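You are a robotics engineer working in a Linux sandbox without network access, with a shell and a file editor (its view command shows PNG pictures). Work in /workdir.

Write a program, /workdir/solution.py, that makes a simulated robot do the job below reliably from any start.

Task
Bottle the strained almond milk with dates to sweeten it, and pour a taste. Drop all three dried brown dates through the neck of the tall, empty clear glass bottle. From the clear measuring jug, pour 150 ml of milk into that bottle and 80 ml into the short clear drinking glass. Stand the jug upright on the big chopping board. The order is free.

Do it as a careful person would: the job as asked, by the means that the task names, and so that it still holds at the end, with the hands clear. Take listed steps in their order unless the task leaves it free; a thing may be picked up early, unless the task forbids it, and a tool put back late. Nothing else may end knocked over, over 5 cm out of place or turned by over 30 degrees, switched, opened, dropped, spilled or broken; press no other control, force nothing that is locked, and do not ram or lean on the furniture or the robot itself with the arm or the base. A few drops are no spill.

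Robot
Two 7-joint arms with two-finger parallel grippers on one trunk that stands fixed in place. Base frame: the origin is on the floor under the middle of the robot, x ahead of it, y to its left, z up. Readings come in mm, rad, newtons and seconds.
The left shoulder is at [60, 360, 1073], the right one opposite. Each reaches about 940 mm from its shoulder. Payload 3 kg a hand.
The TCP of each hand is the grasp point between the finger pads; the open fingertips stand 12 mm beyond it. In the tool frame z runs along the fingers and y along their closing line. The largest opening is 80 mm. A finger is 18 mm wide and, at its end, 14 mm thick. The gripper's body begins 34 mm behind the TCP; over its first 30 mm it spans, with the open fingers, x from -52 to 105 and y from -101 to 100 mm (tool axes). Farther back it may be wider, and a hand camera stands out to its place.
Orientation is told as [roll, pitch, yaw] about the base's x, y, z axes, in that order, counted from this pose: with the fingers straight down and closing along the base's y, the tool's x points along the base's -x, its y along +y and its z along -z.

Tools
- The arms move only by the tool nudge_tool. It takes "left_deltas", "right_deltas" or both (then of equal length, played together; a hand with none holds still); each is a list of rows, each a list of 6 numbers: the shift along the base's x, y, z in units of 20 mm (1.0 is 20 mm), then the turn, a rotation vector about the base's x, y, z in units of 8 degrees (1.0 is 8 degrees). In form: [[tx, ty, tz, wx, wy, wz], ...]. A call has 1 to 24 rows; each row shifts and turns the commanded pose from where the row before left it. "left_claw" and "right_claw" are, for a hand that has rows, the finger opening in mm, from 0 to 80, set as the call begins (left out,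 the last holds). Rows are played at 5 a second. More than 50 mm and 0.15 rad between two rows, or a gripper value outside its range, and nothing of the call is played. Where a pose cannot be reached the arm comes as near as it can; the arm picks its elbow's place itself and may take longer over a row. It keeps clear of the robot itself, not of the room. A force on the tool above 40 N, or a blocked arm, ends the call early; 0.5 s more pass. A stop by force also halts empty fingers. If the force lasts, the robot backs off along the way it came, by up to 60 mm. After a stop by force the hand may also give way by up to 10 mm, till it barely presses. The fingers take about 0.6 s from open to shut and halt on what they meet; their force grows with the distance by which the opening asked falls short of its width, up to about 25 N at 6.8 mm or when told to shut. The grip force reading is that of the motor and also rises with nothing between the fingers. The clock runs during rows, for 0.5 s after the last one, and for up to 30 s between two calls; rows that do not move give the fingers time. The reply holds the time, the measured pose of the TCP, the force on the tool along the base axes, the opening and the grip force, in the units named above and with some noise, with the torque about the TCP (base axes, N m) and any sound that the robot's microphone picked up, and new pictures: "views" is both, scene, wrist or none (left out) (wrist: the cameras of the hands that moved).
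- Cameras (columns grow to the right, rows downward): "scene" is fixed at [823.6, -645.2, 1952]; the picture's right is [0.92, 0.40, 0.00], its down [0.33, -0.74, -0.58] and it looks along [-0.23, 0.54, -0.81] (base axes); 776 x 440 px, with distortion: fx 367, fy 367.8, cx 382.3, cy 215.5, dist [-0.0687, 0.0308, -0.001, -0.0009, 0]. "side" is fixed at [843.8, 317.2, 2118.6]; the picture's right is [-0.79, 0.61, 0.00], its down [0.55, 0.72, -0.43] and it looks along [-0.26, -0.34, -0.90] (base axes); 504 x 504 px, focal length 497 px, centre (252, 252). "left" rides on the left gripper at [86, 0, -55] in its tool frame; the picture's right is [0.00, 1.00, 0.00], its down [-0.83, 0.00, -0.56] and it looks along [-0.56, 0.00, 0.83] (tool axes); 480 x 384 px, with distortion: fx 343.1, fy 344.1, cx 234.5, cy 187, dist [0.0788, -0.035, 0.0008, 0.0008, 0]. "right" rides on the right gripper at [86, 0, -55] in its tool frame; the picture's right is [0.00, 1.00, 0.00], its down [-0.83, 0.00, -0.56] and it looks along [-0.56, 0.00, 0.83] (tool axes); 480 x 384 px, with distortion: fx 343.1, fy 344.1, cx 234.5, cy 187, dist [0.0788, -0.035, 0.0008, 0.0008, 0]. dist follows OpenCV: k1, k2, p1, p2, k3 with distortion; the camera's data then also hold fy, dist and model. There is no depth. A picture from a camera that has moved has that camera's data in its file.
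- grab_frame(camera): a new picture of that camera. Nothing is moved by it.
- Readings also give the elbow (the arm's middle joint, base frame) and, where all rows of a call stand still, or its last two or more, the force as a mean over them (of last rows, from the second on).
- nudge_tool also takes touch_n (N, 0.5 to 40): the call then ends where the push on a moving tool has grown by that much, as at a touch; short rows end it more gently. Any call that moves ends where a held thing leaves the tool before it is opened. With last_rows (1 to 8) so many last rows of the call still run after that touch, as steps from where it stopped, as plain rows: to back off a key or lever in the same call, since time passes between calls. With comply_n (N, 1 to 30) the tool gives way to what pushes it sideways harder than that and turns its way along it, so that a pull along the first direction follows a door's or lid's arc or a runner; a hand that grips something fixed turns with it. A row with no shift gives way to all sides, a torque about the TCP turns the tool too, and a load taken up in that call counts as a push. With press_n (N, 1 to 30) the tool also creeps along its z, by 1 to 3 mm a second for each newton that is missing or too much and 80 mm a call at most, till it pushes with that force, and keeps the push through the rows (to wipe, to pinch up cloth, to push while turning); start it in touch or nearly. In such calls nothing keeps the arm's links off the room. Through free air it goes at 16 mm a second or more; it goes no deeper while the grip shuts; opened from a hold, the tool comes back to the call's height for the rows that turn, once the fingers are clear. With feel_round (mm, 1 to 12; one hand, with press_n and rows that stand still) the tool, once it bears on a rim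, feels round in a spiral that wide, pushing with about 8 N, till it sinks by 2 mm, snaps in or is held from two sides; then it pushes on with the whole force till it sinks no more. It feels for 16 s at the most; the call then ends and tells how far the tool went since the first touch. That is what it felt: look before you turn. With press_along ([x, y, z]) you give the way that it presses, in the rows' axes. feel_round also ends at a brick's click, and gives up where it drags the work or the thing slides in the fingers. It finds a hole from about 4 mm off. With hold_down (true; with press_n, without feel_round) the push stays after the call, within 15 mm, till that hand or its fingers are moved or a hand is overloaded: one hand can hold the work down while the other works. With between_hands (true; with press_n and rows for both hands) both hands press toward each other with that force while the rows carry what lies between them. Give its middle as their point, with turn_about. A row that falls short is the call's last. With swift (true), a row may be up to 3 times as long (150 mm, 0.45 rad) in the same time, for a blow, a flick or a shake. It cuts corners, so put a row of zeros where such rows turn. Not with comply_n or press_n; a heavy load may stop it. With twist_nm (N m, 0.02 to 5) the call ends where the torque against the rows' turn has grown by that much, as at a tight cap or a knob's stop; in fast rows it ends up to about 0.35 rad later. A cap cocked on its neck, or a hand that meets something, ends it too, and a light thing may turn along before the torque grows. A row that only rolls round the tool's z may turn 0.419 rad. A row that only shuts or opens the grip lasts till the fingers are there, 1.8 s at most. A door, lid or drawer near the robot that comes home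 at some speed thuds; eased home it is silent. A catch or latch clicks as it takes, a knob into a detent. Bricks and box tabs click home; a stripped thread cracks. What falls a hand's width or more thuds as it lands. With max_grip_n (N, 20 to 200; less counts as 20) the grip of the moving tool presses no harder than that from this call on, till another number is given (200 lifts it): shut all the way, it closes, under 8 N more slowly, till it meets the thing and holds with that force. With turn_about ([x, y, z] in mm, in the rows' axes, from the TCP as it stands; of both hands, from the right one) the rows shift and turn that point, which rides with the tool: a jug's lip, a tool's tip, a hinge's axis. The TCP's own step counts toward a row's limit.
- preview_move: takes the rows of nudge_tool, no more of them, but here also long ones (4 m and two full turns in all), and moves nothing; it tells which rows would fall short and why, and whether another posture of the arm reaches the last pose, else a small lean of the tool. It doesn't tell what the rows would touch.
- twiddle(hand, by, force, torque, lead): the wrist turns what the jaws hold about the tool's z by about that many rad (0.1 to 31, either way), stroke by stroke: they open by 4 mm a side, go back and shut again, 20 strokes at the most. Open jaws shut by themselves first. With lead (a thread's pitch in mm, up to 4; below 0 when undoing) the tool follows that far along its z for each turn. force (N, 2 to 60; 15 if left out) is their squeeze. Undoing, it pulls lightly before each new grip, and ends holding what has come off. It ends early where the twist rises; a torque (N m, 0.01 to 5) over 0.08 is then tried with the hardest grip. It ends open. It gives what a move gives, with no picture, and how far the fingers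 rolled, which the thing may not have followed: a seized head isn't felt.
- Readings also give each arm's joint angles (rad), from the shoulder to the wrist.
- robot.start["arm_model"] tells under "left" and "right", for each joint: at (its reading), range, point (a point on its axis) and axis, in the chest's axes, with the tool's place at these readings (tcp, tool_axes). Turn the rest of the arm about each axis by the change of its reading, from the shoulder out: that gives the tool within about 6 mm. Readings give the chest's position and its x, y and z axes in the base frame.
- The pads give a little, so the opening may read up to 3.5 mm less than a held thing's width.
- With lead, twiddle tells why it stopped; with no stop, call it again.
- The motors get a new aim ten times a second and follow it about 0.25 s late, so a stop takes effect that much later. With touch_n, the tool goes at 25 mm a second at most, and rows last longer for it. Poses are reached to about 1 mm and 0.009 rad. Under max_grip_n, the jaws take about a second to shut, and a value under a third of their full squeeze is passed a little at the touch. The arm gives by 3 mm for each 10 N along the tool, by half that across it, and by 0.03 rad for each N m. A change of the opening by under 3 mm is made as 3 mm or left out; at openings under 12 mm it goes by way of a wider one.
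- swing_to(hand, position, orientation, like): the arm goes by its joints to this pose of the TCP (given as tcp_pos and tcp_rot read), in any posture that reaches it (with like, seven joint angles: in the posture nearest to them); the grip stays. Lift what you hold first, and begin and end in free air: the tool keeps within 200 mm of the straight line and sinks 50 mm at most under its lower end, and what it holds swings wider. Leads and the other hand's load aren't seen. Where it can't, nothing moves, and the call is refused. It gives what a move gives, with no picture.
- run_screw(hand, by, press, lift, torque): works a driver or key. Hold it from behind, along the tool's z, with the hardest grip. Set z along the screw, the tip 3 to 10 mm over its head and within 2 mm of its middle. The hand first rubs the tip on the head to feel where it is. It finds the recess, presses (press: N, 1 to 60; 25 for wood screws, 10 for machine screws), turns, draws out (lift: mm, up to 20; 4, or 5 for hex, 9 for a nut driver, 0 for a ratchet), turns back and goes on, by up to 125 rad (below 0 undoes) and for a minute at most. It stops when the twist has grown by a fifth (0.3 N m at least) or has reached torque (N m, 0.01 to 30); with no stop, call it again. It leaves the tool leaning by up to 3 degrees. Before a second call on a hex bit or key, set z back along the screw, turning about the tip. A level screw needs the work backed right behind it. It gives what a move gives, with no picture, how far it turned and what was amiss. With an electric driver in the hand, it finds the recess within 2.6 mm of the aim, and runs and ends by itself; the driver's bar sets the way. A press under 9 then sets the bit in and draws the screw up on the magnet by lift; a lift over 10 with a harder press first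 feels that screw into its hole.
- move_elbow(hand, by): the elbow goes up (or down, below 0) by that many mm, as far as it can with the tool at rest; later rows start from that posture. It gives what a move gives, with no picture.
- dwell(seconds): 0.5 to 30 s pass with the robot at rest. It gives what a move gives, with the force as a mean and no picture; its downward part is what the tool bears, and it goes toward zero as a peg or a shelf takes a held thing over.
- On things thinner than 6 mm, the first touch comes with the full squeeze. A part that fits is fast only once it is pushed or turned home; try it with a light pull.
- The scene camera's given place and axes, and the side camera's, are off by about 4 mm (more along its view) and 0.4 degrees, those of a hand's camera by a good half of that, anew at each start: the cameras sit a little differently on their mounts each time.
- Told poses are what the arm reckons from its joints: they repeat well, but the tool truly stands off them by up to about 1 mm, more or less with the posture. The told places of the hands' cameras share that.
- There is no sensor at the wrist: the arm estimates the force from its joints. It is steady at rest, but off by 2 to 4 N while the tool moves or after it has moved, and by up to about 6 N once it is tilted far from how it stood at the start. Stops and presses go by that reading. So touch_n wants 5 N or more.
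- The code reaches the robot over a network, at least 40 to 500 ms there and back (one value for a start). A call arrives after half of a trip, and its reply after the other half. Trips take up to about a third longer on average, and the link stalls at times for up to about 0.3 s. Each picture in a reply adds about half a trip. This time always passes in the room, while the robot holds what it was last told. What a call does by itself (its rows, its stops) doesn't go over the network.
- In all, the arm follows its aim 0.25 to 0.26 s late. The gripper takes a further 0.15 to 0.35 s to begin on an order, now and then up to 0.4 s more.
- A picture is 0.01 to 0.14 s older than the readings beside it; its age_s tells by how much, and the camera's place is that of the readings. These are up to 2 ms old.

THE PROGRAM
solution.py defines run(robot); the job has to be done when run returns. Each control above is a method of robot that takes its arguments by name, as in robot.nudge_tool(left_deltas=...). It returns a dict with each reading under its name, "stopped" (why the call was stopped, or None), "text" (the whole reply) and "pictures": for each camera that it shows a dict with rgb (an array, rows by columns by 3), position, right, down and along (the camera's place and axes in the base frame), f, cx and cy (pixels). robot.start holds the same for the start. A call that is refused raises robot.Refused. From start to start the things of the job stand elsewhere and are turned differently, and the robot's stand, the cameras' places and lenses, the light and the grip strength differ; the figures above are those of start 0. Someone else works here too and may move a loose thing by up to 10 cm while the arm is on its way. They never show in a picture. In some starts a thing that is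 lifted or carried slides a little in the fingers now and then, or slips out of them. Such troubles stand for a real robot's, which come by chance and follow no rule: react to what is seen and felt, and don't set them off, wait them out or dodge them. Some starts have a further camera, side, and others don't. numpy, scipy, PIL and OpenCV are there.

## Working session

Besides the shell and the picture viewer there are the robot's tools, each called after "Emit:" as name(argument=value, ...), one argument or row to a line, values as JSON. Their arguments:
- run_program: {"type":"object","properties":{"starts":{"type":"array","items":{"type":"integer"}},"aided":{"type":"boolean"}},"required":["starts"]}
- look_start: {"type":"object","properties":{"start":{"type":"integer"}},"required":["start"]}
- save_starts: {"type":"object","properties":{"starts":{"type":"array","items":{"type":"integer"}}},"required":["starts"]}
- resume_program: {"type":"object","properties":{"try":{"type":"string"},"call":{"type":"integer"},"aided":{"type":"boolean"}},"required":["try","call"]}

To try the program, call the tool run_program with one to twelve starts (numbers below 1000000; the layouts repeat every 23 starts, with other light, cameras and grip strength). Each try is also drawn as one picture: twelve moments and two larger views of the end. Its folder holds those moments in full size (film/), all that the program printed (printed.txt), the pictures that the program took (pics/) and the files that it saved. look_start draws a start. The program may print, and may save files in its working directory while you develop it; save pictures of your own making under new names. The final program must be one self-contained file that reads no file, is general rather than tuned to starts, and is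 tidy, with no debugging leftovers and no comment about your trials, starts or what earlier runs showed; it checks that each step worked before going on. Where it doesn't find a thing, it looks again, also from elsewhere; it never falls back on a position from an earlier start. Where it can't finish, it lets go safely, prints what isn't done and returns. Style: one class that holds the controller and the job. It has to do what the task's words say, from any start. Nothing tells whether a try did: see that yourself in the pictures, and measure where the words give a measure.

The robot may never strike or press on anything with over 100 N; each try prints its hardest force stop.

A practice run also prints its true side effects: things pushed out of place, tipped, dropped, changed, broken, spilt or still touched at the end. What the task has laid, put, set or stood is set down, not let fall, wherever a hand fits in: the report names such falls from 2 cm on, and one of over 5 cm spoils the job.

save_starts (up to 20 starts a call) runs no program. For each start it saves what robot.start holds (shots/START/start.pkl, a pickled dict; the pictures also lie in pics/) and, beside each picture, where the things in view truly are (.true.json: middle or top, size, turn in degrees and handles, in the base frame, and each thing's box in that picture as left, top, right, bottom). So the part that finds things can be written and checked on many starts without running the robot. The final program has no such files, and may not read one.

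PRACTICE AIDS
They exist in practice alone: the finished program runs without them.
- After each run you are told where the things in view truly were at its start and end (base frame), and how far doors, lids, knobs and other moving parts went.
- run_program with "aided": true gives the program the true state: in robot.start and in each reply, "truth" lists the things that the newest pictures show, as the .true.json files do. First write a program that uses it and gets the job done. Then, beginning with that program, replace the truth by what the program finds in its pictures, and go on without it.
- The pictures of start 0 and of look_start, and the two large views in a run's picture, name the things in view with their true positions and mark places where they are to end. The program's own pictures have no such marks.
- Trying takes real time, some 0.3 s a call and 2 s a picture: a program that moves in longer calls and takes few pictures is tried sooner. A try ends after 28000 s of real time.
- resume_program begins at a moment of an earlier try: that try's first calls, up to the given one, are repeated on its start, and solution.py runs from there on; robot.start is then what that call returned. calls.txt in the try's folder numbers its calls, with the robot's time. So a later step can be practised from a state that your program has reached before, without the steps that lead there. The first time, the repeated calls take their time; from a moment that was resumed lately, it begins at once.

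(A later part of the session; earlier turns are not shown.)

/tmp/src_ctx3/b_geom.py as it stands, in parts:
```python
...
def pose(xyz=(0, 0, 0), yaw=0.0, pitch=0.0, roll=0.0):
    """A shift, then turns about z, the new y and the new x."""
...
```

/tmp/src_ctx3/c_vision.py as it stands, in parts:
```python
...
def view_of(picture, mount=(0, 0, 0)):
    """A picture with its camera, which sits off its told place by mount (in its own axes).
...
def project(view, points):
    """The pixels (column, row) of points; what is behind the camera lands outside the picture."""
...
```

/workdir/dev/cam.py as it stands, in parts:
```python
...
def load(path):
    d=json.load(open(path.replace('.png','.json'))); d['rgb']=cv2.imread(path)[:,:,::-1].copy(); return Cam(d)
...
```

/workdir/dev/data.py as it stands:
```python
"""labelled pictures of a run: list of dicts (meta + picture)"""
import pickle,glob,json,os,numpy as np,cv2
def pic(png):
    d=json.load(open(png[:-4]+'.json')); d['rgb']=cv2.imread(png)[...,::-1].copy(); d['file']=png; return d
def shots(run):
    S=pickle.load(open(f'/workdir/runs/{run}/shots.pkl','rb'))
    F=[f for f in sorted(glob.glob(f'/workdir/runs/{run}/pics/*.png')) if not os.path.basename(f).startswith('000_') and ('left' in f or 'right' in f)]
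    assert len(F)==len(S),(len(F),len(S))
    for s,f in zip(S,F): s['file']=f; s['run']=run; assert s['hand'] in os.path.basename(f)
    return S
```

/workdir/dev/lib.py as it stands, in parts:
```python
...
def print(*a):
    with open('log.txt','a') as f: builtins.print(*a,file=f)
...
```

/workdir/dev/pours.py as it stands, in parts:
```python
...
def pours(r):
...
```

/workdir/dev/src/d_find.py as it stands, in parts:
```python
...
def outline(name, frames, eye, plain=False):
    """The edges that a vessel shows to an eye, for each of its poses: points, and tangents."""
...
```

Emit:
run_program(
  starts=[54,55,56,57,59,62,64,65,69,70,67,72],
  aided=true,
)

```text
start 54: the program ran to its end; ended at 54 s after 28 calls; force stops 0; side effects: measuring jug tipped; spilled 305 ml or g; measuring jug is still touched; something was spilt; picture: runs/021_start54/film.png
truly, at the start (base frame, mm): dried date middle [648.0, -264.0, 928.0], turned 93.0 degrees; glass bottle middle [525.0, -43.0, 1038.0], turned 93.0 degrees; dried date middle [739.0, -259.0, 927.0], turned 94.0 degrees; dried date middle [700.0, -134.0, 928.0], turned 93.0 degrees; measuring jug middle [840.0, 189.0, 972.0], turned -158.0 degrees; drinking glass middle [510.0, 159.0, 955.0], turned 176.0 degrees; big chopping board middle [651.0, -182.0, 910.0], turned 93.0 degrees
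truly, at the end (base frame, mm): dried date middle [648.0, -264.0, 928.0], turned 93.0 degrees; glass bottle middle [525.0, -43.0, 1038.0], turned 93.0 degrees; dried date middle [739.0, -259.0, 927.0], turned 94.0 degrees; dried date middle [700.0, -134.0, 928.0], turned 93.0 degrees; measuring jug middle [663.0, 37.0, 1291.0], turned -150.0 degrees; drinking glass middle [510.0, 159.0, 955.0], turned 176.0 degrees; big chopping board middle [651.0, -182.0, 910.0], turned 93.0 degrees; blender cup middle [731.0, -516.0, 984.0], turned 90.0 degrees; cinnamon stick middle [828.0, -317.0, 925.0], turned 30.0 degrees; cinnamon stick middle [843.0, -333.0, 925.0], turned 23.0 degrees; copper measuring scoop middle [870.0, -251.0, 931.0], turned 55.0 degrees; steel measuring cup middle [826.0, -170.0, 943.0], turned -118.0 degrees; bottle lid middle [460.0, 0.0, 926.0], turned 93.0 degrees
truly, parts that move: hanging ring turns from -80 (shut) to 80 (open) degrees: -0 at the start, -0 to -0 on the way, -0 at the end

start 55: the program ran to its end; ended at 54 s after 28 calls; force stops 0; side effects: measuring jug tipped; spilled 309 ml or g; measuring jug is still touched; something was spilt; picture: runs/021_start55/film.png
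truly, at the start (base frame, mm): dried date middle [701.0, -148.0, 928.0], turned 90.0 degrees; glass bottle middle [589.0, 78.0, 1038.0], turned 90.0 degrees; dried date middle [792.0, -148.0, 927.0], turned 91.0 degrees; dried date middle [759.0, -21.0, 928.0], turned 90.0 degrees; measuring jug middle [860.0, 249.0, 972.0], turned 176.0 degrees; drinking glass middle [543.0, 274.0, 955.0], turned -148.0 degrees; big chopping board middle [708.0, -67.0, 910.0], turned 90.0 degrees; bottle lid middle [526.0, 124.0, 926.0], turned 90.0 degrees
truly, at the end (base frame, mm): dried date middle [701.0, -148.0, 928.0], turned 90.0 degrees; glass bottle middle [589.0, 78.0, 1038.0], turned 90.0 degrees; dried date middle [792.0, -148.0, 927.0], turned 91.0 degrees; dried date middle [759.0, -21.0, 928.0], turned 90.0 degrees; measuring jug middle [700.0, 188.0, 1280.0], turned -134.0 degrees; drinking glass middle [543.0, 274.0, 955.0], turned -148.0 degrees; big chopping board middle [708.0, -67.0, 910.0], turned 90.0 degrees; cinnamon stick middle [878.0, -210.0, 925.0], turned 27.0 degrees; cinnamon stick middle [892.0, -228.0, 925.0], turned 20.0 degrees; copper measuring scoop middle [923.0, -147.0, 931.0], turned 52.0 degrees; steel measuring cup middle [883.0, -63.0, 943.0], turned -121.0 degrees; blender cup middle [781.0, -466.0, 984.0], turned 90.0 degrees; bottle lid middle [526.0, 124.0, 926.0], turned 90.0 degrees
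truly, parts that move: hanging ring turns from -80 (shut) to 80 (open) degrees: -0 at the start, -0 to -0 on the way, -0 at the end

start 56: the program ran to its end; ended at 52 s after 28 calls; force stops 0; side effects: measuring jug tipped; spilled 297 ml or g; measuring jug is still touched; something was spilt; picture: runs/021_start56/film.png
truly, at the start (base frame, mm): dried date middle [663.0, -240.0, 928.0], turned 97.0 degrees; glass bottle middle [526.0, -28.0, 1038.0], turned 97.0 degrees; dried date middle [754.0, -229.0, 927.0], turned 98.0 degrees; dried date middle [706.0, -107.0, 928.0], turned 97.0 degrees; measuring jug middle [744.0, 213.0, 972.0], turned 154.0 degrees; drinking glass middle [473.0, 155.0, 955.0], turned -179.0 degrees; big chopping board middle [661.0, -158.0, 910.0], turned 97.0 degrees
truly, at the end (base frame, mm): dried date middle [663.0, -240.0, 928.0], turned 97.0 degrees; glass bottle middle [526.0, -28.0, 1038.0], turned 97.0 degrees; dried date middle [754.0, -229.0, 927.0], turned 98.0 degrees; dried date middle [706.0, -107.0, 928.0], turned 97.0 degrees; measuring jug middle [658.0, 49.0, 1280.0], turned -149.0 degrees; drinking glass middle [473.0, 155.0, 955.0], turned -179.0 degrees; big chopping board middle [661.0, -158.0, 910.0], turned 97.0 degrees; blender cup middle [731.0, -516.0, 984.0], turned 90.0 degrees; cinnamon stick middle [847.0, -280.0, 925.0], turned 34.0 degrees; cinnamon stick middle [863.0, -296.0, 925.0], turned 27.0 degrees; copper measuring scoop middle [884.0, -212.0, 931.0], turned 59.0 degrees; steel measuring cup middle [835.0, -134.0, 943.0], turned -114.0 degrees; bottle lid middle [458.0, 10.0, 926.0], turned 97.0 degrees
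truly, parts that move: hanging ring turns from -80 (shut) to 80 (open) degrees: -0 at the start, -0 to -0 on the way, -0 at the end

start 57: the program ran to its end; ended at 50 s after 28 calls; force stops 0; side effects: measuring jug tipped; spilled 314 ml or g; measuring jug is still touched; something was spilt; picture: runs/021_start57/film.png
truly, at the start (base frame, mm): dried date middle [701.0, -198.0, 928.0], turned 90.0 degrees; glass bottle middle [589.0, 28.0, 1038.0], turned 90.0 degrees; dried date middle [792.0, -198.0, 927.0], turned 91.0 degrees; dried date middle [759.0, -71.0, 928.0], turned 90.0 degrees; measuring jug middle [770.0, 216.0, 972.0], turned 149.0 degrees; drinking glass middle [525.0, 223.0, 955.0], turned 100.0 degrees; big chopping board middle [708.0, -117.0, 910.0], turned 90.0 degrees
truly, at the end (base frame, mm): dried date middle [701.0, -198.0, 928.0], turned 90.0 degrees; glass bottle middle [589.0, 28.0, 1038.0], turned 90.0 degrees; dried date middle [792.0, -198.0, 927.0], turned 91.0 degrees; dried date middle [759.0, -71.0, 928.0], turned 90.0 degrees; measuring jug middle [699.0, 137.0, 1282.0], turned -135.0 degrees; drinking glass middle [525.0, 223.0, 955.0], turned 100.0 degrees; big chopping board middle [708.0, -117.0, 910.0], turned 90.0 degrees; hanging ring middle [844.0, -180.0, 952.0], turned to -0.0 degrees (shut -80.0, open 80.0); cinnamon stick middle [878.0, -260.0, 925.0], turned 27.0 degrees; cinnamon stick middle [892.0, -278.0, 925.0], turned 20.0 degrees; copper measuring scoop middle [923.0, -197.0, 931.0], turned 52.0 degrees; steel measuring cup middle [883.0, -113.0, 943.0], turned -121.0 degrees; blender cup middle [781.0, -516.0, 984.0], turned 90.0 degrees; bottle lid middle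 [526.0, 74.0, 926.0], turned 90.0 degrees
truly, parts that move: hanging ring turns from -80 (shut) to 80 (open) degrees: -0 at the start, -0 to -0 on the way, -0 at the end

start 59: the program ran to its end; ended at 53 s after 28 calls; force stops 0; side effects: measuring jug tipped; spilled 300 ml or g; measuring jug is still touched; something was spilt; picture: runs/021_start59/film.png
truly, at the start (base frame, mm): dried date middle [650.0, -249.0, 928.0], turned 90.0 degrees; glass bottle middle [539.0, -22.0, 1038.0], turned 90.0 degrees; dried date middle [742.0, -248.0, 927.0], turned 91.0 degrees; dried date middle [709.0, -121.0, 928.0], turned 90.0 degrees; measuring jug middle [739.0, 173.0, 972.0], turned -177.0 degrees; drinking glass middle [464.0, 139.0, 955.0], turned 32.0 degrees; big chopping board middle [658.0, -167.0, 910.0], turned 90.0 degrees
truly, at the end (base frame, mm): dried date middle [650.0, -249.0, 928.0], turned 90.0 degrees; glass bottle middle [539.0, -22.0, 1038.0], turned 90.0 degrees; dried date middle [742.0, -248.0, 927.0], turned 91.0 degrees; dried date middle [709.0, -121.0, 928.0], turned 90.0 degrees; measuring jug middle [673.0, 55.0, 1284.0], turned -150.0 degrees; drinking glass middle [464.0, 139.0, 955.0], turned 32.0 degrees; big chopping board middle [658.0, -167.0, 910.0], turned 90.0 degrees; cinnamon stick middle [828.0, -311.0, 925.0], turned 27.0 degrees; cinnamon stick middle [842.0, -328.0, 925.0], turned 20.0 degrees; copper measuring scoop middle [873.0, -247.0, 931.0], turned 52.0 degrees; steel measuring cup middle [833.0, -164.0, 943.0], turned -121.0 degrees; blender cup middle [731.0, -566.0, 984.0], turned 90.0 degrees; bottle lid middle [476.0, 23.0, 926.0], turned 90.0 degrees
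truly, parts that move: hanging ring turns from -80 (shut) to 80 (open) degrees: -0 at the start, -0 to -0 on the way, -0 at the end

start 62: the program ran to its end; ended at 59 s after 28 calls; force stops 0; side effects: measuring jug tipped; spilled 297 ml or g; measuring jug is still touched; something was spilt; picture: runs/021_start62/film.png
truly, at the start (base frame, mm): dried date middle [700.0, -199.0, 928.0], turned 90.0 degrees; glass bottle middle [589.0, 28.0, 1038.0], turned 90.0 degrees; dried date middle [792.0, -198.0, 927.0], turned 91.0 degrees; dried date middle [759.0, -71.0, 928.0], turned 90.0 degrees; measuring jug middle [877.0, 224.0, 972.0], turned -158.0 degrees; drinking glass middle [483.0, 182.0, 955.0], turned 135.0 degrees; big chopping board middle [708.0, -117.0, 910.0], turned 90.0 degrees
truly, at the end (base frame, mm): dried date middle [700.0, -199.0, 928.0], turned 90.0 degrees; glass bottle middle [589.0, 28.0, 1038.0], turned 90.0 degrees; dried date middle [792.0, -198.0, 927.0], turned 91.0 degrees; dried date middle [759.0, -71.0, 928.0], turned 90.0 degrees; measuring jug middle [699.0, 138.0, 1282.0], turned -135.0 degrees; drinking glass middle [483.0, 182.0, 955.0], turned 135.0 degrees; big chopping board middle [708.0, -117.0, 910.0], turned 90.0 degrees; cinnamon stick middle [878.0, -261.0, 925.0], turned 27.0 degrees; cinnamon stick middle [892.0, -278.0, 925.0], turned 20.0 degrees; copper measuring scoop middle [923.0, -197.0, 931.0], turned 52.0 degrees; steel measuring cup middle [883.0, -114.0, 943.0], turned -121.0 degrees; blender cup middle [781.0, -516.0, 984.0], turned 90.0 degrees; bottle lid middle [526.0, 73.0, 926.0], turned 90.0 degrees
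truly, parts that move: hanging ring turns from -80 (shut) to 80 (open) degrees: -0 at the start, -0 to -0 on the way, -0 at the end

start 64: the program ran to its end; ended at 51 s after 28 calls; force stops 0; side effects: measuring jug tipped; spilled 311 ml or g; measuring jug is still touched; something was spilt; picture: runs/021_start64/film.png
truly, at the start (base frame, mm): dried date middle [673.0, -254.0, 928.0], turned 85.0 degrees; glass bottle middle [583.0, -18.0, 1038.0], turned 85.0 degrees; dried date middle [764.0, -262.0, 927.0], turned 85.0 degrees; dried date middle [743.0, -132.0, 928.0], turned 85.0 degrees; measuring jug middle [778.0, 243.0, 972.0], turned 178.0 degrees; drinking glass middle [590.0, 174.0, 955.0], turned 49.0 degrees; big chopping board middle [688.0, -173.0, 910.0], turned 85.0 degrees
truly, at the end (base frame, mm): dried date middle [673.0, -254.0, 928.0], turned 85.0 degrees; glass bottle middle [583.0, -18.0, 1038.0], turned 85.0 degrees; dried date middle [764.0, -262.0, 927.0], turned 85.0 degrees; dried date middle [743.0, -132.0, 928.0], turned 85.0 degrees; measuring jug middle [691.0, 88.0, 1280.0], turned -135.0 degrees; drinking glass middle [590.0, 174.0, 955.0], turned 49.0 degrees; big chopping board middle [688.0, -173.0, 910.0], turned 85.0 degrees; cinnamon stick middle [844.0, -332.0, 925.0], turned 22.0 degrees; copper measuring scoop middle [895.0, -273.0, 931.0], turned 47.0 degrees; cinnamon stick middle [856.0, -350.0, 925.0], turned 15.0 degrees; steel measuring cup middle [863.0, -186.0, 943.0], turned -126.0 degrees; blender cup middle [781.0, -516.0, 984.0], turned 90.0 degrees; bottle lid middle [524.0, 33.0, 926.0], turned 85.0 degrees
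truly, parts that move: hanging ring turns from -80 (shut) to 80 (open) degrees: -0 at the start, -0 to -0 on the way, -0 at the end

start 65: the program ran to its end; ended at 46 s after 27 calls; force stops 0; side effects: measuring jug tipped; spilled 286 ml or g; measuring jug is still touched; something was spilt; picture: runs/021_start65/film.png
truly, at the start (base frame, mm): dried date middle [639.0, -250.0, 928.0], turned 94.0 degrees; glass bottle middle [510.0, -32.0, 1038.0], turned 94.0 degrees; dried date middle [729.0, -243.0, 927.0], turned 95.0 degrees; dried date middle [687.0, -119.0, 928.0], turned 95.0 degrees; measuring jug middle [671.0, 190.0, 972.0], turned 90.0 degrees; drinking glass middle [525.0, 153.0, 955.0], turned -47.0 degrees; big chopping board middle [640.0, -168.0, 910.0], turned 95.0 degrees
truly, at the end (base frame, mm): dried date middle [639.0, -250.0, 928.0], turned 94.0 degrees; glass bottle middle [510.0, -32.0, 1038.0], turned 94.0 degrees; dried date middle [729.0, -243.0, 927.0], turned 95.0 degrees; dried date middle [687.0, -119.0, 928.0], turned 95.0 degrees; measuring jug middle [641.0, 43.0, 1282.0], turned -150.0 degrees; drinking glass middle [525.0, 153.0, 955.0], turned -47.0 degrees; big chopping board middle [640.0, -168.0, 910.0], turned 95.0 degrees; hanging ring middle [780.0, -221.0, 952.0], turned to -0.0 degrees (shut -80.0, open 80.0); cinnamon stick middle [820.0, -298.0, 925.0], turned 31.0 degrees; cinnamon stick middle [836.0, -315.0, 925.0], turned 24.0 degrees; copper measuring scoop middle [860.0, -232.0, 931.0], turned 56.0 degrees; steel measuring cup middle [815.0, -152.0, 943.0], turned -117.0 degrees; blender cup middle [731.0, -566.0, 984.0], turned 90.0 degrees; bottle lid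 middle [444.0, 8.0, 926.0], turned 94.0 degrees
truly, parts that move: hanging ring turns from -80 (shut) to 80 (open) degrees: -0 at the start, -0 to -0 on the way, -0 at the end; kitchen scale tare button slides from 0 (shut) to 2 (open) mm: -0 at the start, -0 to -0 on the way, -0 at the end

start 69: the program ran to its end; ended at 58 s after 28 calls; force stops 0; side effects: measuring jug tipped; spilled 286 ml or g; measuring jug is still touched; something was spilt; picture: runs/021_start69/film.png
truly, at the start (base frame, mm): dried date middle [700.0, -199.0, 928.0], turned 90.0 degrees; glass bottle middle [589.0, 28.0, 1038.0], turned 90.0 degrees; dried date middle [792.0, -198.0, 927.0], turned 91.0 degrees; dried date middle [759.0, -71.0, 928.0], turned 90.0 degrees; measuring jug middle [793.0, 223.0, 972.0], turned -160.0 degrees; drinking glass middle [544.0, 203.0, 955.0], turned -172.0 degrees; big chopping board middle [708.0, -117.0, 910.0], turned 90.0 degrees
truly, at the end (base frame, mm): dried date middle [700.0, -199.0, 928.0], turned 90.0 degrees; glass bottle middle [589.0, 28.0, 1038.0], turned 90.0 degrees; dried date middle [792.0, -198.0, 927.0], turned 91.0 degrees; dried date middle [759.0, -71.0, 928.0], turned 90.0 degrees; measuring jug middle [722.0, 103.0, 1282.0], turned -150.0 degrees; drinking glass middle [544.0, 203.0, 955.0], turned -172.0 degrees; big chopping board middle [708.0, -117.0, 910.0], turned 90.0 degrees; cinnamon stick middle [878.0, -261.0, 925.0], turned 27.0 degrees; cinnamon stick middle [892.0, -278.0, 925.0], turned 20.0 degrees; blender cup middle [781.0, -516.0, 984.0], turned 90.0 degrees; copper measuring scoop middle [923.0, -197.0, 931.0], turned 52.0 degrees; bottle lid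 middle [526.0, 73.0, 926.0], turned 90.0 degrees; steel measuring cup middle [883.0, -114.0, 943.0], turned -121.0 degrees
truly, parts that move: hanging ring turns from -80 (shut) to 80 (open) degrees: -0 at the start, -0 to -0 on the way, -0 at the end

start 70: the program ran to its end; ended at 53 s after 28 calls; force stops 0; side effects: measuring jug tipped; spilled 287 ml or g; measuring jug is still touched; something was spilt; picture: runs/021_start70/film.png
truly, at the start (base frame, mm): dried date middle [700.0, -199.0, 928.0], turned 90.0 degrees; glass bottle middle [589.0, 28.0, 1038.0], turned 90.0 degrees; dried date middle [792.0, -198.0, 927.0], turned 91.0 degrees; dried date middle [759.0, -71.0, 928.0], turned 90.0 degrees; measuring jug middle [746.0, 205.0, 972.0], turned 163.0 degrees; drinking glass middle [514.0, 200.0, 955.0], turned -32.0 degrees; big chopping board middle [708.0, -117.0, 910.0], turned 90.0 degrees
truly, at the end (base frame, mm): dried date middle [700.0, -199.0, 928.0], turned 90.0 degrees; glass bottle middle [589.0, 28.0, 1038.0], turned 90.0 degrees; dried date middle [792.0, -198.0, 927.0], turned 91.0 degrees; dried date middle [759.0, -71.0, 928.0], turned 90.0 degrees; measuring jug middle [722.0, 105.0, 1281.0], turned -150.0 degrees; drinking glass middle [514.0, 200.0, 955.0], turned -32.0 degrees; big chopping board middle [708.0, -117.0, 910.0], turned 90.0 degrees; cinnamon stick middle [878.0, -261.0, 925.0], turned 27.0 degrees; cinnamon stick middle [892.0, -278.0, 925.0], turned 20.0 degrees; copper measuring scoop middle [923.0, -197.0, 931.0], turned 52.0 degrees; blender cup middle [781.0, -516.0, 984.0], turned 90.0 degrees; bottle lid middle [526.0, 73.0, 926.0], turned 90.0 degrees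; steel measuring cup middle [883.0, -114.0, 943.0], turned -121.0 degrees
truly, parts that move: hanging ring turns from -80 (shut) to 80 (open) degrees: -0 at the start, -0 to -0 on the way, -0 at the end

start 67: the program ran to its end; ended at 76 s after 43 calls; force stops 0; side effects: measuring jug tipped; spilled 283 ml or g; measuring jug is still touched; something was spilt; picture: runs/021_start67/film.png
truly, at the start (base frame, mm): dried date middle [700.0, -199.0, 928.0], turned 90.0 degrees; glass bottle middle [589.0, 28.0, 1038.0], turned 90.0 degrees; dried date middle [792.0, -198.0, 927.0], turned 91.0 degrees; dried date middle [759.0, -71.0, 928.0], turned 90.0 degrees; measuring jug middle [747.0, 218.0, 972.0], turned -175.0 degrees; drinking glass middle [509.0, 162.0, 955.0], turned 2.0 degrees; big chopping board middle [708.0, -117.0, 910.0], turned 90.0 degrees
truly, at the end (base frame, mm): dried date middle [700.0, -199.0, 928.0], turned 90.0 degrees; glass bottle middle [589.0, 28.0, 1038.0], turned 90.0 degrees; dried date middle [792.0, -198.0, 927.0], turned 91.0 degrees; dried date middle [759.0, -71.0, 928.0], turned 90.0 degrees; measuring jug middle [722.0, 102.0, 1281.0], turned -151.0 degrees; drinking glass middle [509.0, 162.0, 955.0], turned 2.0 degrees; big chopping board middle [708.0, -117.0, 910.0], turned 90.0 degrees; cinnamon stick middle [878.0, -261.0, 925.0], turned 27.0 degrees; cinnamon stick middle [892.0, -278.0, 925.0], turned 20.0 degrees; copper measuring scoop middle [923.0, -197.0, 931.0], turned 52.0 degrees; blender cup middle [781.0, -516.0, 984.0], turned 90.0 degrees; bottle lid middle [526.0, 73.0, 926.0], turned 90.0 degrees; steel measuring cup middle [883.0, -114.0, 943.0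], turned -121.0 degrees
truly, parts that move: hanging ring turns from -80 (shut) to 80 (open) degrees: -0 at the start, -0 to -0 on the way, -0 at the end

start 72: the program ran to its end; ended at 56 s after 29 calls; force stops 0; side effects: measuring jug tipped; spilled 285 ml or g; measuring jug is still touched; something was spilt; picture: runs/021_start72/film.png
truly, at the start (base frame, mm): dried date middle [700.0, -199.0, 928.0], turned 90.0 degrees; glass bottle middle [589.0, 28.0, 1038.0], turned 90.0 degrees; dried date middle [792.0, -198.0, 927.0], turned 91.0 degrees; dried date middle [759.0, -71.0, 928.0], turned 90.0 degrees; measuring jug middle [764.0, 212.0, 972.0], turned -172.0 degrees; drinking glass middle [585.0, 216.0, 955.0], turned 23.0 degrees; big chopping board middle [708.0, -117.0, 910.0], turned 90.0 degrees
truly, at the end (base frame, mm): dried date middle [700.0, -199.0, 928.0], turned 90.0 degrees; glass bottle middle [589.0, 28.0, 1038.0], turned 90.0 degrees; dried date middle [792.0, -198.0, 927.0], turned 91.0 degrees; dried date middle [759.0, -71.0, 928.0], turned 90.0 degrees; measuring jug middle [723.0, 106.0, 1281.0], turned -149.0 degrees; drinking glass middle [585.0, 216.0, 955.0], turned 23.0 degrees; big chopping board middle [708.0, -117.0, 910.0], turned 90.0 degrees; cinnamon stick middle [878.0, -261.0, 925.0], turned 27.0 degrees; cinnamon stick middle [892.0, -278.0, 925.0], turned 20.0 degrees; copper measuring scoop middle [923.0, -197.0, 931.0], turned 52.0 degrees; blender cup middle [781.0, -516.0, 984.0], turned 90.0 degrees; bottle lid middle [526.0, 73.0, 926.0], turned 90.0 degrees; steel measuring cup middle [883.0, -114.0, 943.0], turned -121.0 degrees
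truly, parts that move: hanging ring turns from -80 (shut) to 80 (open) degrees: -0 at the start, -0 to -0 on the way, -0 at the end
```

```bash
cd /workdir
ls runs | tr '\n' ' '; cd dev; cat env.py; python3 pours.py bottle 020_start54 020_start57 020_start59 020_start62 020_start65 020_start56 020_start67 020_start72
```

```text
003_start2 004_start21 005_start21 006_start21 007_start21 008_start21 009_start0 009_start1 009_start13 009_start18 009_start21 010_start21 011_start0 012_start15 013_start0 013_start15 013_start2 014_start22 015_start25 015_start27 015_start28 015_start29 015_start30 015_start32 015_start35 015_start37 015_start38 015_start40 015_start42 015_start43 016_start32 017_start23 017_start26 017_start31 017_start33 017_start34 017_start36 017_start39 017_start41 017_start44 017_start47 017_start51 017_start53 018_start44 019_start54 019_start55 019_start56 019_start57 019_start59 020_start54 020_start55 020_start56 020_start57 020_start59 020_start62 020_start64 020_start65 020_start67 020_start69 020_start70 020_start72 021_start54 021_start55 021_start56 021_start57 021_start59 021_start62 021_start64 021_start65 021_start67 021_start69 021_start70 021_start72 import glob,os,sys,json,pickle,time
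exec(''.join(open(f).read() for f in sorted(glob.glob('/workdir/dev/src/*.py'))))
from data import pic,shots
np.set_printoptions(precision=2,suppress=True,linewidth=200)
def start(n): return pickle.load(open(f'/workdir/shots/{n}/start.pkl','rb'))
def tcp_of(st,h):
    r,p,y=np.degrees(st[h+'_tcp_rot']); return pose(st[h+'_tcp_pos'],y,p,r)@DOWN
def t_jug(tr):
    t=tr['measuring jug'][0]; c=np.array(t['centre'])-along(t['yaw'],17); return np.r_[c[:2],c[2]-72,wrap(t['yaw']+180)]
RUNS=[os.path.basename(r) for r in sorted(glob.glob('/workdir/runs/01[57]_*'))]
def labelled(r):
    f=f'/tmp/lab_{r}.pkl'
    if os.path.exists(f): return pickle.load(open(f,'rb'))
    S=shots(r)
    for h in HANDS:
        m=np.median([mount_of(view_of(pic(s['file'])),s['tcp'][h],s['width'])[0] for s in S if s['hand']==h and s['width']>78][:8],0)
        for s in S:
            if s['hand']==h: s['mount']=m
    pickle.dump(S,open(f,'wb')); return S
def V(s): return view_of(pic(s['file']),s['mount'])
def t_pos(s,name):
    tr=s['truth']
    if name=='jug': return t_jug(tr)[:3]
    return np.r_[tr[{'bottle':'glass bottle','glass':'drinking glass','funnel':'funnel'}[name]][0]['centre'][:2],FLOOR[name]]
def inview(v,p,m=10):
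    c,r=project(v,np.array(p,float)); return np.all((c>m)&(c<480-m)&(r>m)&(r<330))
FLOOR = {"bottle": BOARD, "glass": TABLE, "jug": TABLE, "funnel": TABLE}
020_start54 [524.   -43.44 920.  ]
020_start57 [589.11  27.56 920.  ]
020_start59 [540.87 -21.4  920.  ]
020_start62 [589.79  28.27 920.  ]
020_start65 [509.88 -31.91 920.  ]
020_start56 [526.09 -28.93 920.  ]
020_start67 [588.    25.97 920.  ]
020_start72 [590.31  27.6  920.  ]
```

View /workdir/dev/v.png

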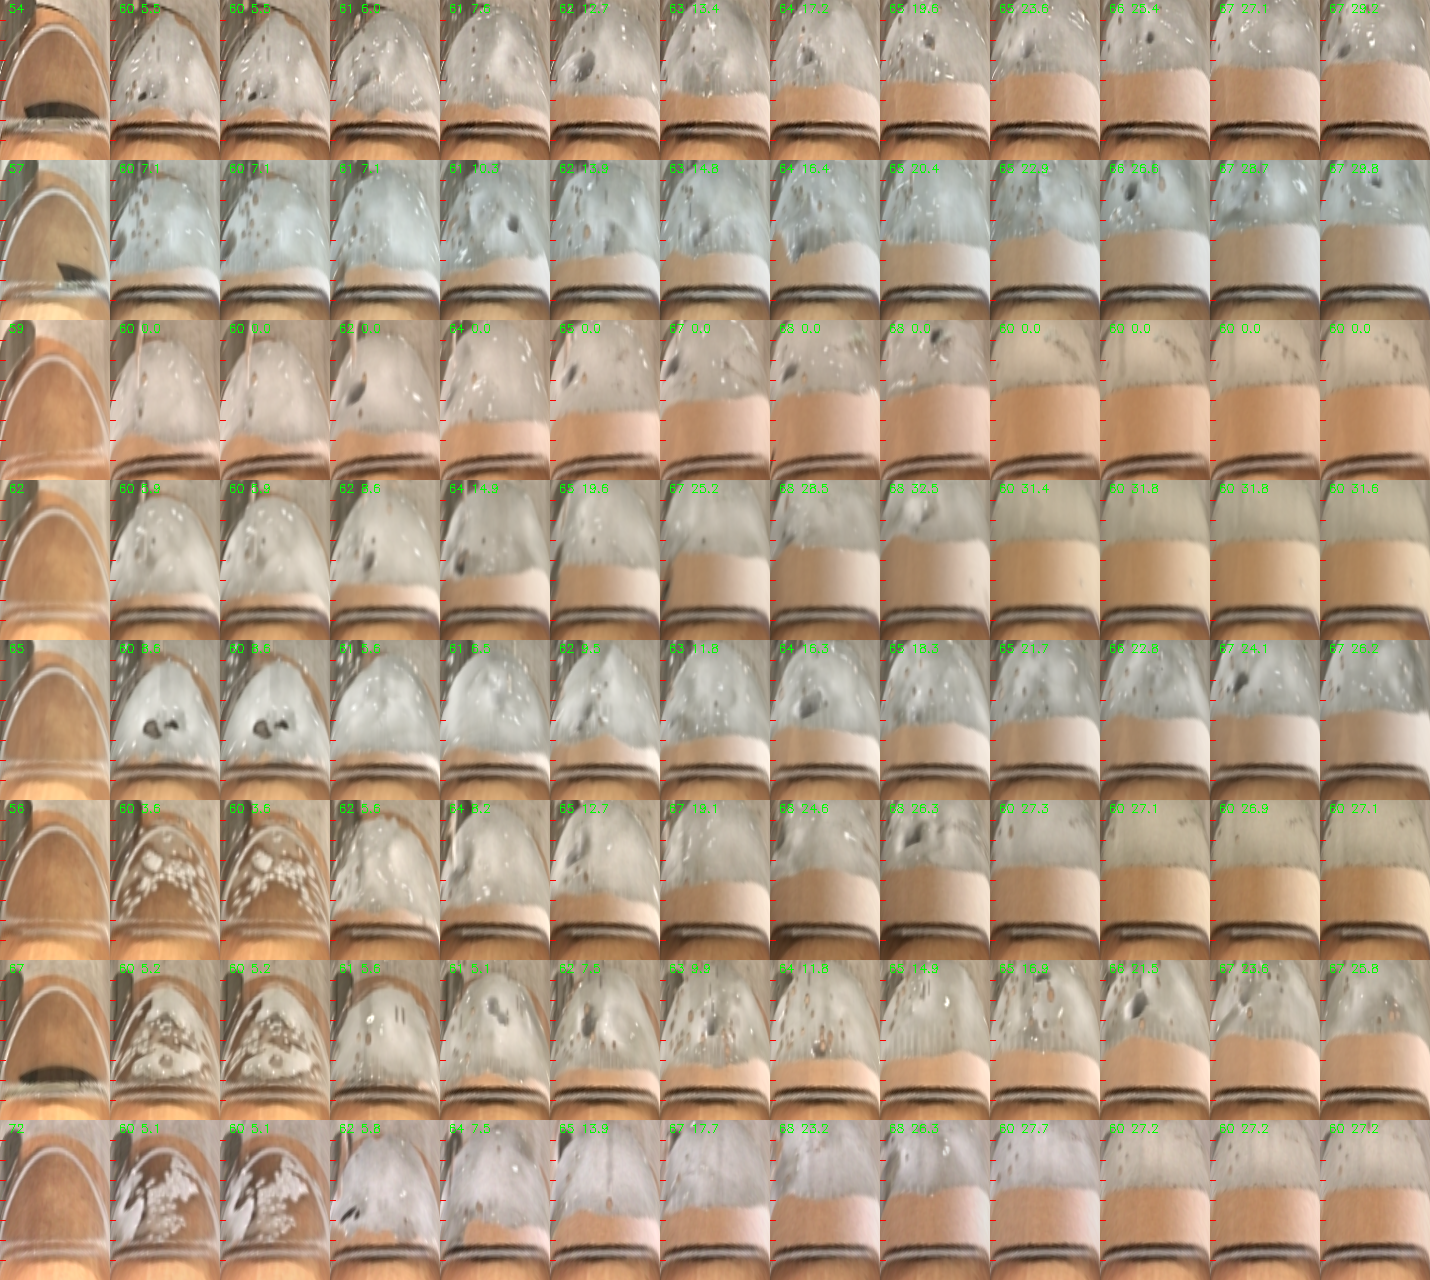

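```bash
cd /workdir/dev; cat > t24.py <<'EOF'
from pours import *
ims=[]
for r in ['020_start59','020_start62','019_start54','019_start55']:
    S=pours(r)[0]; p=S['rows'][-1]; v=view_of(pic(p['file']),S['mount']); print(r,S['mount'],S['foot'],p['foot'],v.eye,p['file'])
    im=cv2.resize(v.image[...,::-1].astype(np.uint8),None,fx=1.5,fy=1.5,interpolation=cv2.INTER_CUBIC)
    P,_=outline('bottle',pose(S['foot'])[None],v.eye); c,w=project(v,P)
    for a,b in zip(c[0],w[0]): cv2.circle(im,(int(a*1.5+.25),int(b*1.5+.25)),1,(0,255,0),-1)
    ims.append(im)
cv2.imwrite('v2.png',np.vstack([np.hstack(ims[:2]),np.hstack(ims[2:])]))
EOF
python3 t24.py; cat ../runs/020_start59/log.txt | head -30; python3 pours.py glass 019_start54 019_start55 019_start56 019_start57 019_start59
```

```text
020_start59 [ 1.25 -1.39 -0.56] [540.87 -21.4  920.  ] [540.87 -21.4  920.  ] [ 659.55 -356.4  1171.02] /workdir/runs/020_start59/pics/070_right.png
020_start62 [-2.44 -0.72 -1.  ] [589.79  28.27 920.  ] [589.79  28.27 920.  ] [ 711.09 -305.36 1171.79] /workdir/runs/020_start62/pics/070_right.png
019_start54 [ 0.62 -0.47  1.  ] [518.26 -37.73 920.  ] [518.26 -37.73 920.  ] [ 645.53 -377.83 1170.97] /workdir/runs/019_start54/pics/238_right.png
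019_start55 [-1.27 -0.72  4.34] [588.61  82.57 920.  ] [588.61  82.57 920.  ] [ 708.53 -252.92 1169.32] /workdir/runs/019_start55/pics/217_right.png
VARIANT dates 0 fast 1 go_on 0
[8] survey [ 657.5 -163. ] 90 {'bottle': array([539.56, -21.5 , 920.  ]), 'jug': array([754.81, 174.5 , 900.  ]), 'glass': array([464.75, 139.5 , 900.  ]), 'funnel': array([501., 306., 900.])} 3.25 [[648.0, -248.5, 928.0, 92.5, 0.2], [740.1, -247.4, 928.0, 95.3, 1.0], [709.6, -120.3, 928.0, 89.4, 0.9]]
   [10] confirm jug True [755.31 173.44 900.  ] shift [ 0.5  -1.06] 3.2 
   fingers left 0 21.9 36.8
[13 t=20.1] grasp_jug ['left'] -> True 21.8s
[15 t=23.9] lift_jug [] -> True 14.5s
[15 t=23.9] take_jug [] -> True 50.0s
   [17] confirm bottle True [538.94 -22.12 920.  ] shift [-0.62 -0.62]  
[24 t=43.8] bring_jug ['bottle'] -> -150 161.0s
   [24] confirm bottle True [540.87 -21.4  920.  ] shift [1.93 0.72]  
   held refit (array([-0.75, -1.  ,  2.12]), np.float64(0.9488057373046875))
   [30 t=47.9] bottle tilt 50.0 depth 0.0 [-1.02 -0.55  0.21] [0.0, -0.9, -4.6] [0.04, -0.07, 0.01] real 396
   [32 t=49.5] bottle tilt 54.0 depth 0.0 [-1.08  0.15  0.01] [-0.3, -1.0, -4.0] [-0.2, 0.05, 0.08] real 474
   [34 t=51.1] bottle tilt 55.6 depth 0.0 [-0.68 -0.74 -0.59] [-1.4, -0.5, -3.7] [-0.13, 0.05, 0.05] real 518
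   [36 t=52.6] bottle tilt 57.2 depth 0.0 [-0.92 -1.01  0.3 ] [0.9, -1.1, -5.1] [-0.2, 0.28, 0.18] real 586
   [38 t=54.2] bottle tilt 58.8 depth 0.0 [-1.2  -1.24 -0.33] [-0.1, -1.8, -4.0] [-0.16, 0.22, 0.2] real 713
   [40 t=55.8] bottle tilt 60.4 depth 0.0 [-1.32 -0.53 -0.16] [0.3, -0.4, -4.5] [-0.3, 0.01, 0.01] real 845
   [42 t=57.4] bottle tilt 62.0 depth 0.0 [-1.69 -1.    0.49] [0.4, -0.1, -3.6] [-0.1, 0.14, 0.06] real 1003
   [44 t=58.9] bottle tilt 63.6 depth 0.0 [-1.41 -0.54 -0.06] [-0.7, 0.0, -4.7] [0.01, -0.09, 0.02] real 1131
   [46 t=60.5] bottle tilt 65.2 depth 0.0 [-1.39 -1.05  0.58] [0.1, 0.4, -2.0] [-0.33, 0.38, 0.02] real 1252
   [48 t=62.0] bottle tilt 66.8 depth 0.0 [-1.71 -0.83  0.51] [0.2, -0.4, -2.6] [-0.25, 0.12, 0.14] real 1357
   [50 t=63.6] bottle tilt 68.4 depth 0.0 [-1.1   0.11 -0.25] [-0.4, -0.6, -1.6] [-0.04, 0.2, 0.19] real 1444
   [52 t=64.8] bottle tilt 68.4 depth 0.0 [-1.5  -0.69  0.05] [-0.6, -0.6, -2.2] [0.02, 0.23, 0.19] real 1517
   [54 t=66.4] bottle tilt 60.4 depth 0.0 [-1.42  0.07  0.54] [-1.5, -0.7, -0.6] [-0.29, 0.16, 0.18] real 1591
   [56 t=67.7] bottle tilt 60.4 depth 0.0 [-1.42 -0.13  0.54] [-0.9, -0.9, -0.7] [-0.28, 0.2, 0.22] real 1610
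   [58 t=69.0] bottle tilt 60.4 depth 0.0 [-1.42 -0.13  0.54] [-0.9, -0.9, -0.6] [-0.27, 0.2, 0.22] real 1619
   [60 t=70.4] bottle tilt 60.4 depth 0.0 [-1.42 -0.13  0.54] [-1.1, -0.8, -0.6] [-0.29, 0.2, 0.21] real 1625
true {'bottle': array([539., -22., 920.]), 'glass': array([464., 139., 900.]), 'jug': array([ 622.28,   26.5 , 1140.  ])} (array([ 622.28,   26.5 , 1140.  ]), -150.0, 63) believed {'bottle': array([540.87, -21.4 , 920.  ]), 'jug': array([755.31, 173.44, 900.  ]), 'glass': array([464.75, 139.5 , 900.  ]), 'funnel': array([501., 306., 900.])} [ 546.07  -18.4  1170.   -150.     60.4 ]
dumped True [ 627.47   28.6  1184.   -150.    100.  ]
END {} 0 False 65 81.1
019_start55 [544.35 274.36 900.  ]
019_start56 [474.41 155.52 900.  ]
019_start57 [528.61 225.82 900.  ]
```

View /workdir/dev/v2.png

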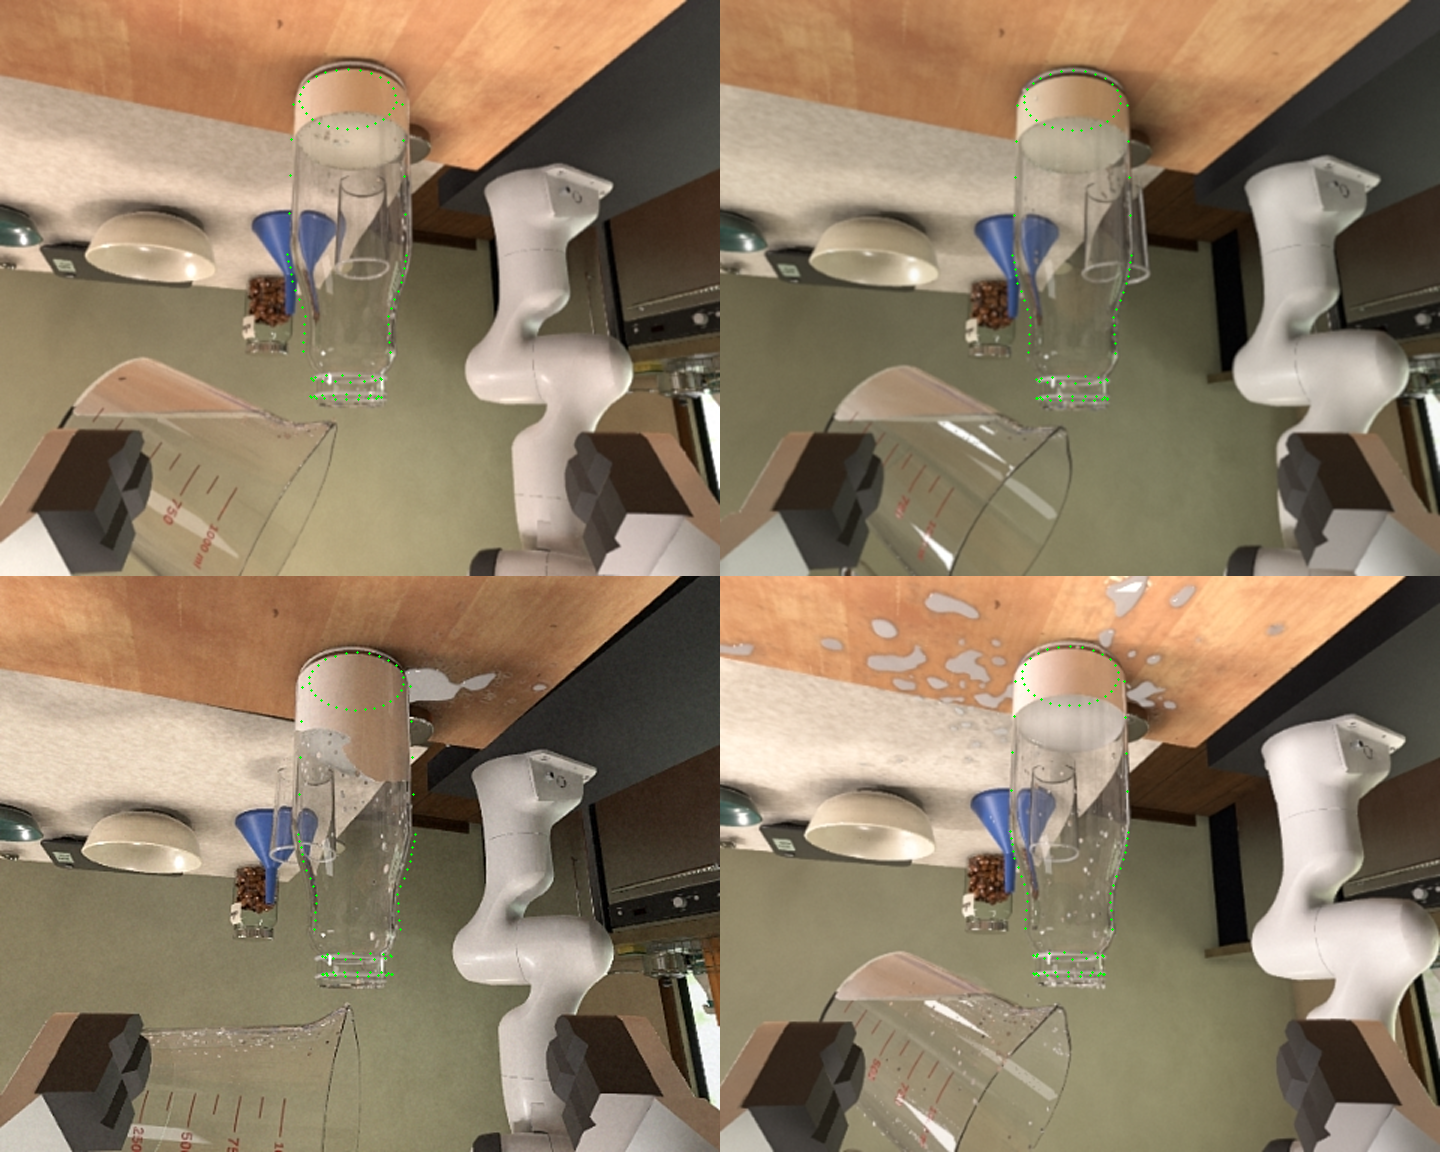

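View /workdir/dev/v.png

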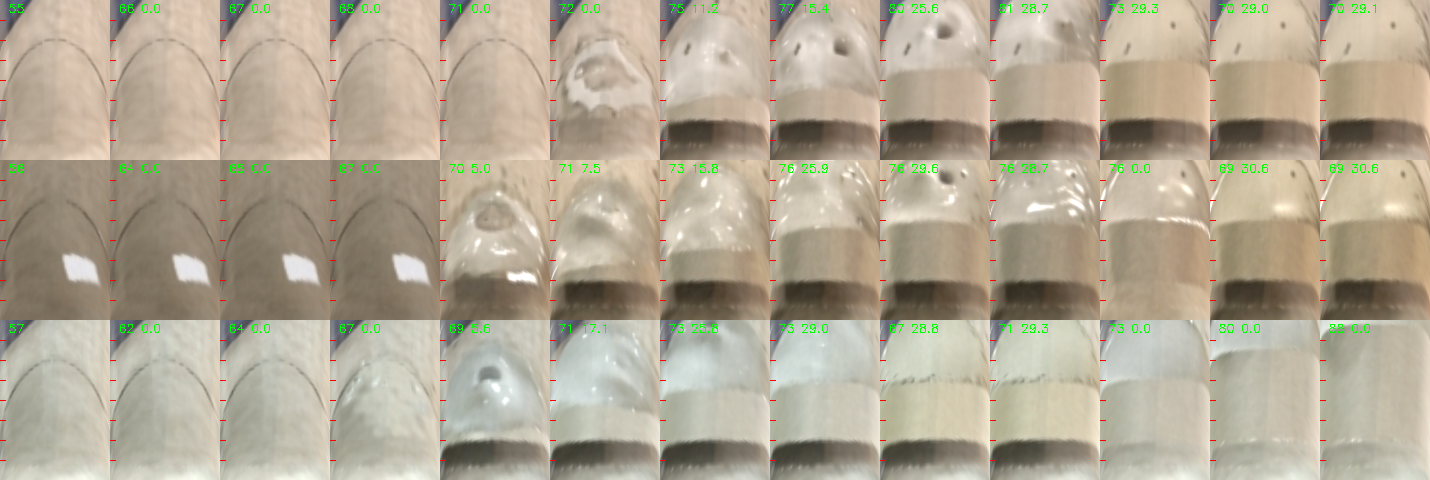

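```bash
cd /workdir/dev; for s in 54 55 56 57 59 62 64 65 67 69 70 72; do python3 - <<EOF
import json,glob
f=sorted(glob.glob('/workdir/runs/020_start$s/pics/*right.json'))[-1]
d=json.load(open(f)); print($s,{k:d[k] for k in d if k in('f','fy','cx','cy','dist','model','age_s')})
EOF
done; cat data.py | head -30
```

```text
54 {'f': 343.1, 'cx': 234.5, 'cy': 187.0, 'fy': 344.1, 'dist': [0.0788, -0.035, 0.0008, 0.0008, 0], 'model': 'radial', 'age_s': 0.09}
55 {'f': 343.1, 'cx': 234.5, 'cy': 187.0, 'fy': 344.1, 'dist': [0.0788, -0.035, 0.0008, 0.0008, 0], 'model': 'radial', 'age_s': 0.038}
56 {'f': 343.1, 'cx': 234.5, 'cy': 187.0, 'fy': 344.1, 'dist': [0.0788, -0.035, 0.0008, 0.0008, 0], 'model': 'radial', 'age_s': 0.082}
57 {'f': 343.1, 'cx': 234.5, 'cy': 187.0, 'fy': 344.1, 'dist': [0.0788, -0.035, 0.0008, 0.0008, 0], 'model': 'radial', 'age_s': 0.134}
59 {'f': 343.1, 'cx': 234.5, 'cy': 187.0, 'fy': 344.1, 'dist': [0.0788, -0.035, 0.0008, 0.0008, 0], 'model': 'radial', 'age_s': 0.041}
62 {'f': 343.1, 'cx': 234.5, 'cy': 187.0, 'fy': 344.1, 'dist': [0.0788, -0.035, 0.0008, 0.0008, 0], 'model': 'radial', 'age_s': 0.123}
64 {'f': 343.1, 'cx': 234.5, 'cy': 187.0, 'fy': 344.1, 'dist': [0.0788, -0.035, 0.0008, 0.0008, 0], 'model': 'radial', 'age_s': 0.039}
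65 {'f': 343.1, 'cx': 234.5, 'cy': 187.0, 'fy': 344.1, 'dist': [0.0788, -0.035, 0.0008, 0.0008, 0], 'model': 'radial', 'age_s': 0.081}
67 {'f': 343.1, 'cx': 234.5, 'cy': 187.0, 'fy': 344.1, 'dist': [0.0788, -0.035, 0.0008, 0.0008, 0], 'model': 'radial', 'age_s': 0.03}
69 {'f': 343.1, 'cx': 234.5, 'cy': 187.0, 'fy': 344.1, 'dist': [0.0788, -0.035, 0.0008, 0.0008, 0], 'model': 'radial', 'age_s': 0.048}
70 {'f': 343.1, 'cx': 234.5, 'cy': 187.0, 'fy': 344.1, 'dist': [0.0788, -0.035, 0.0008, 0.0008, 0], 'model': 'radial', 'age_s': 0.042}
72 {'f': 343.1, 'cx': 234.5, 'cy': 187.0, 'fy': 344.1, 'dist': [0.0788, -0.035, 0.0008, 0.0008, 0], 'model': 'radial', 'age_s': 0.129}
"""labelled pictures of a run: list of dicts (meta + picture)"""
import pickle,glob,json,os,numpy as np,cv2
def pic(png):
    d=json.load(open(png[:-4]+'.json')); d['rgb']=cv2.imread(png)[...,::-1].copy(); d['file']=png; return d
def shots(run):
    S=pickle.load(open(f'/workdir/runs/{run}/shots.pkl','rb'))
    F=[f for f in sorted(glob.glob(f'/workdir/runs/{run}/pics/*.png')) if not os.path.basename(f).startswith('000_') and ('left' in f or 'right' in f)]
    assert len(F)==len(S),(len(F),len(S))
    for s,f in zip(S,F): s['file']=f; s['run']=run; assert s['hand'] in os.path.basename(f)
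    return S
```

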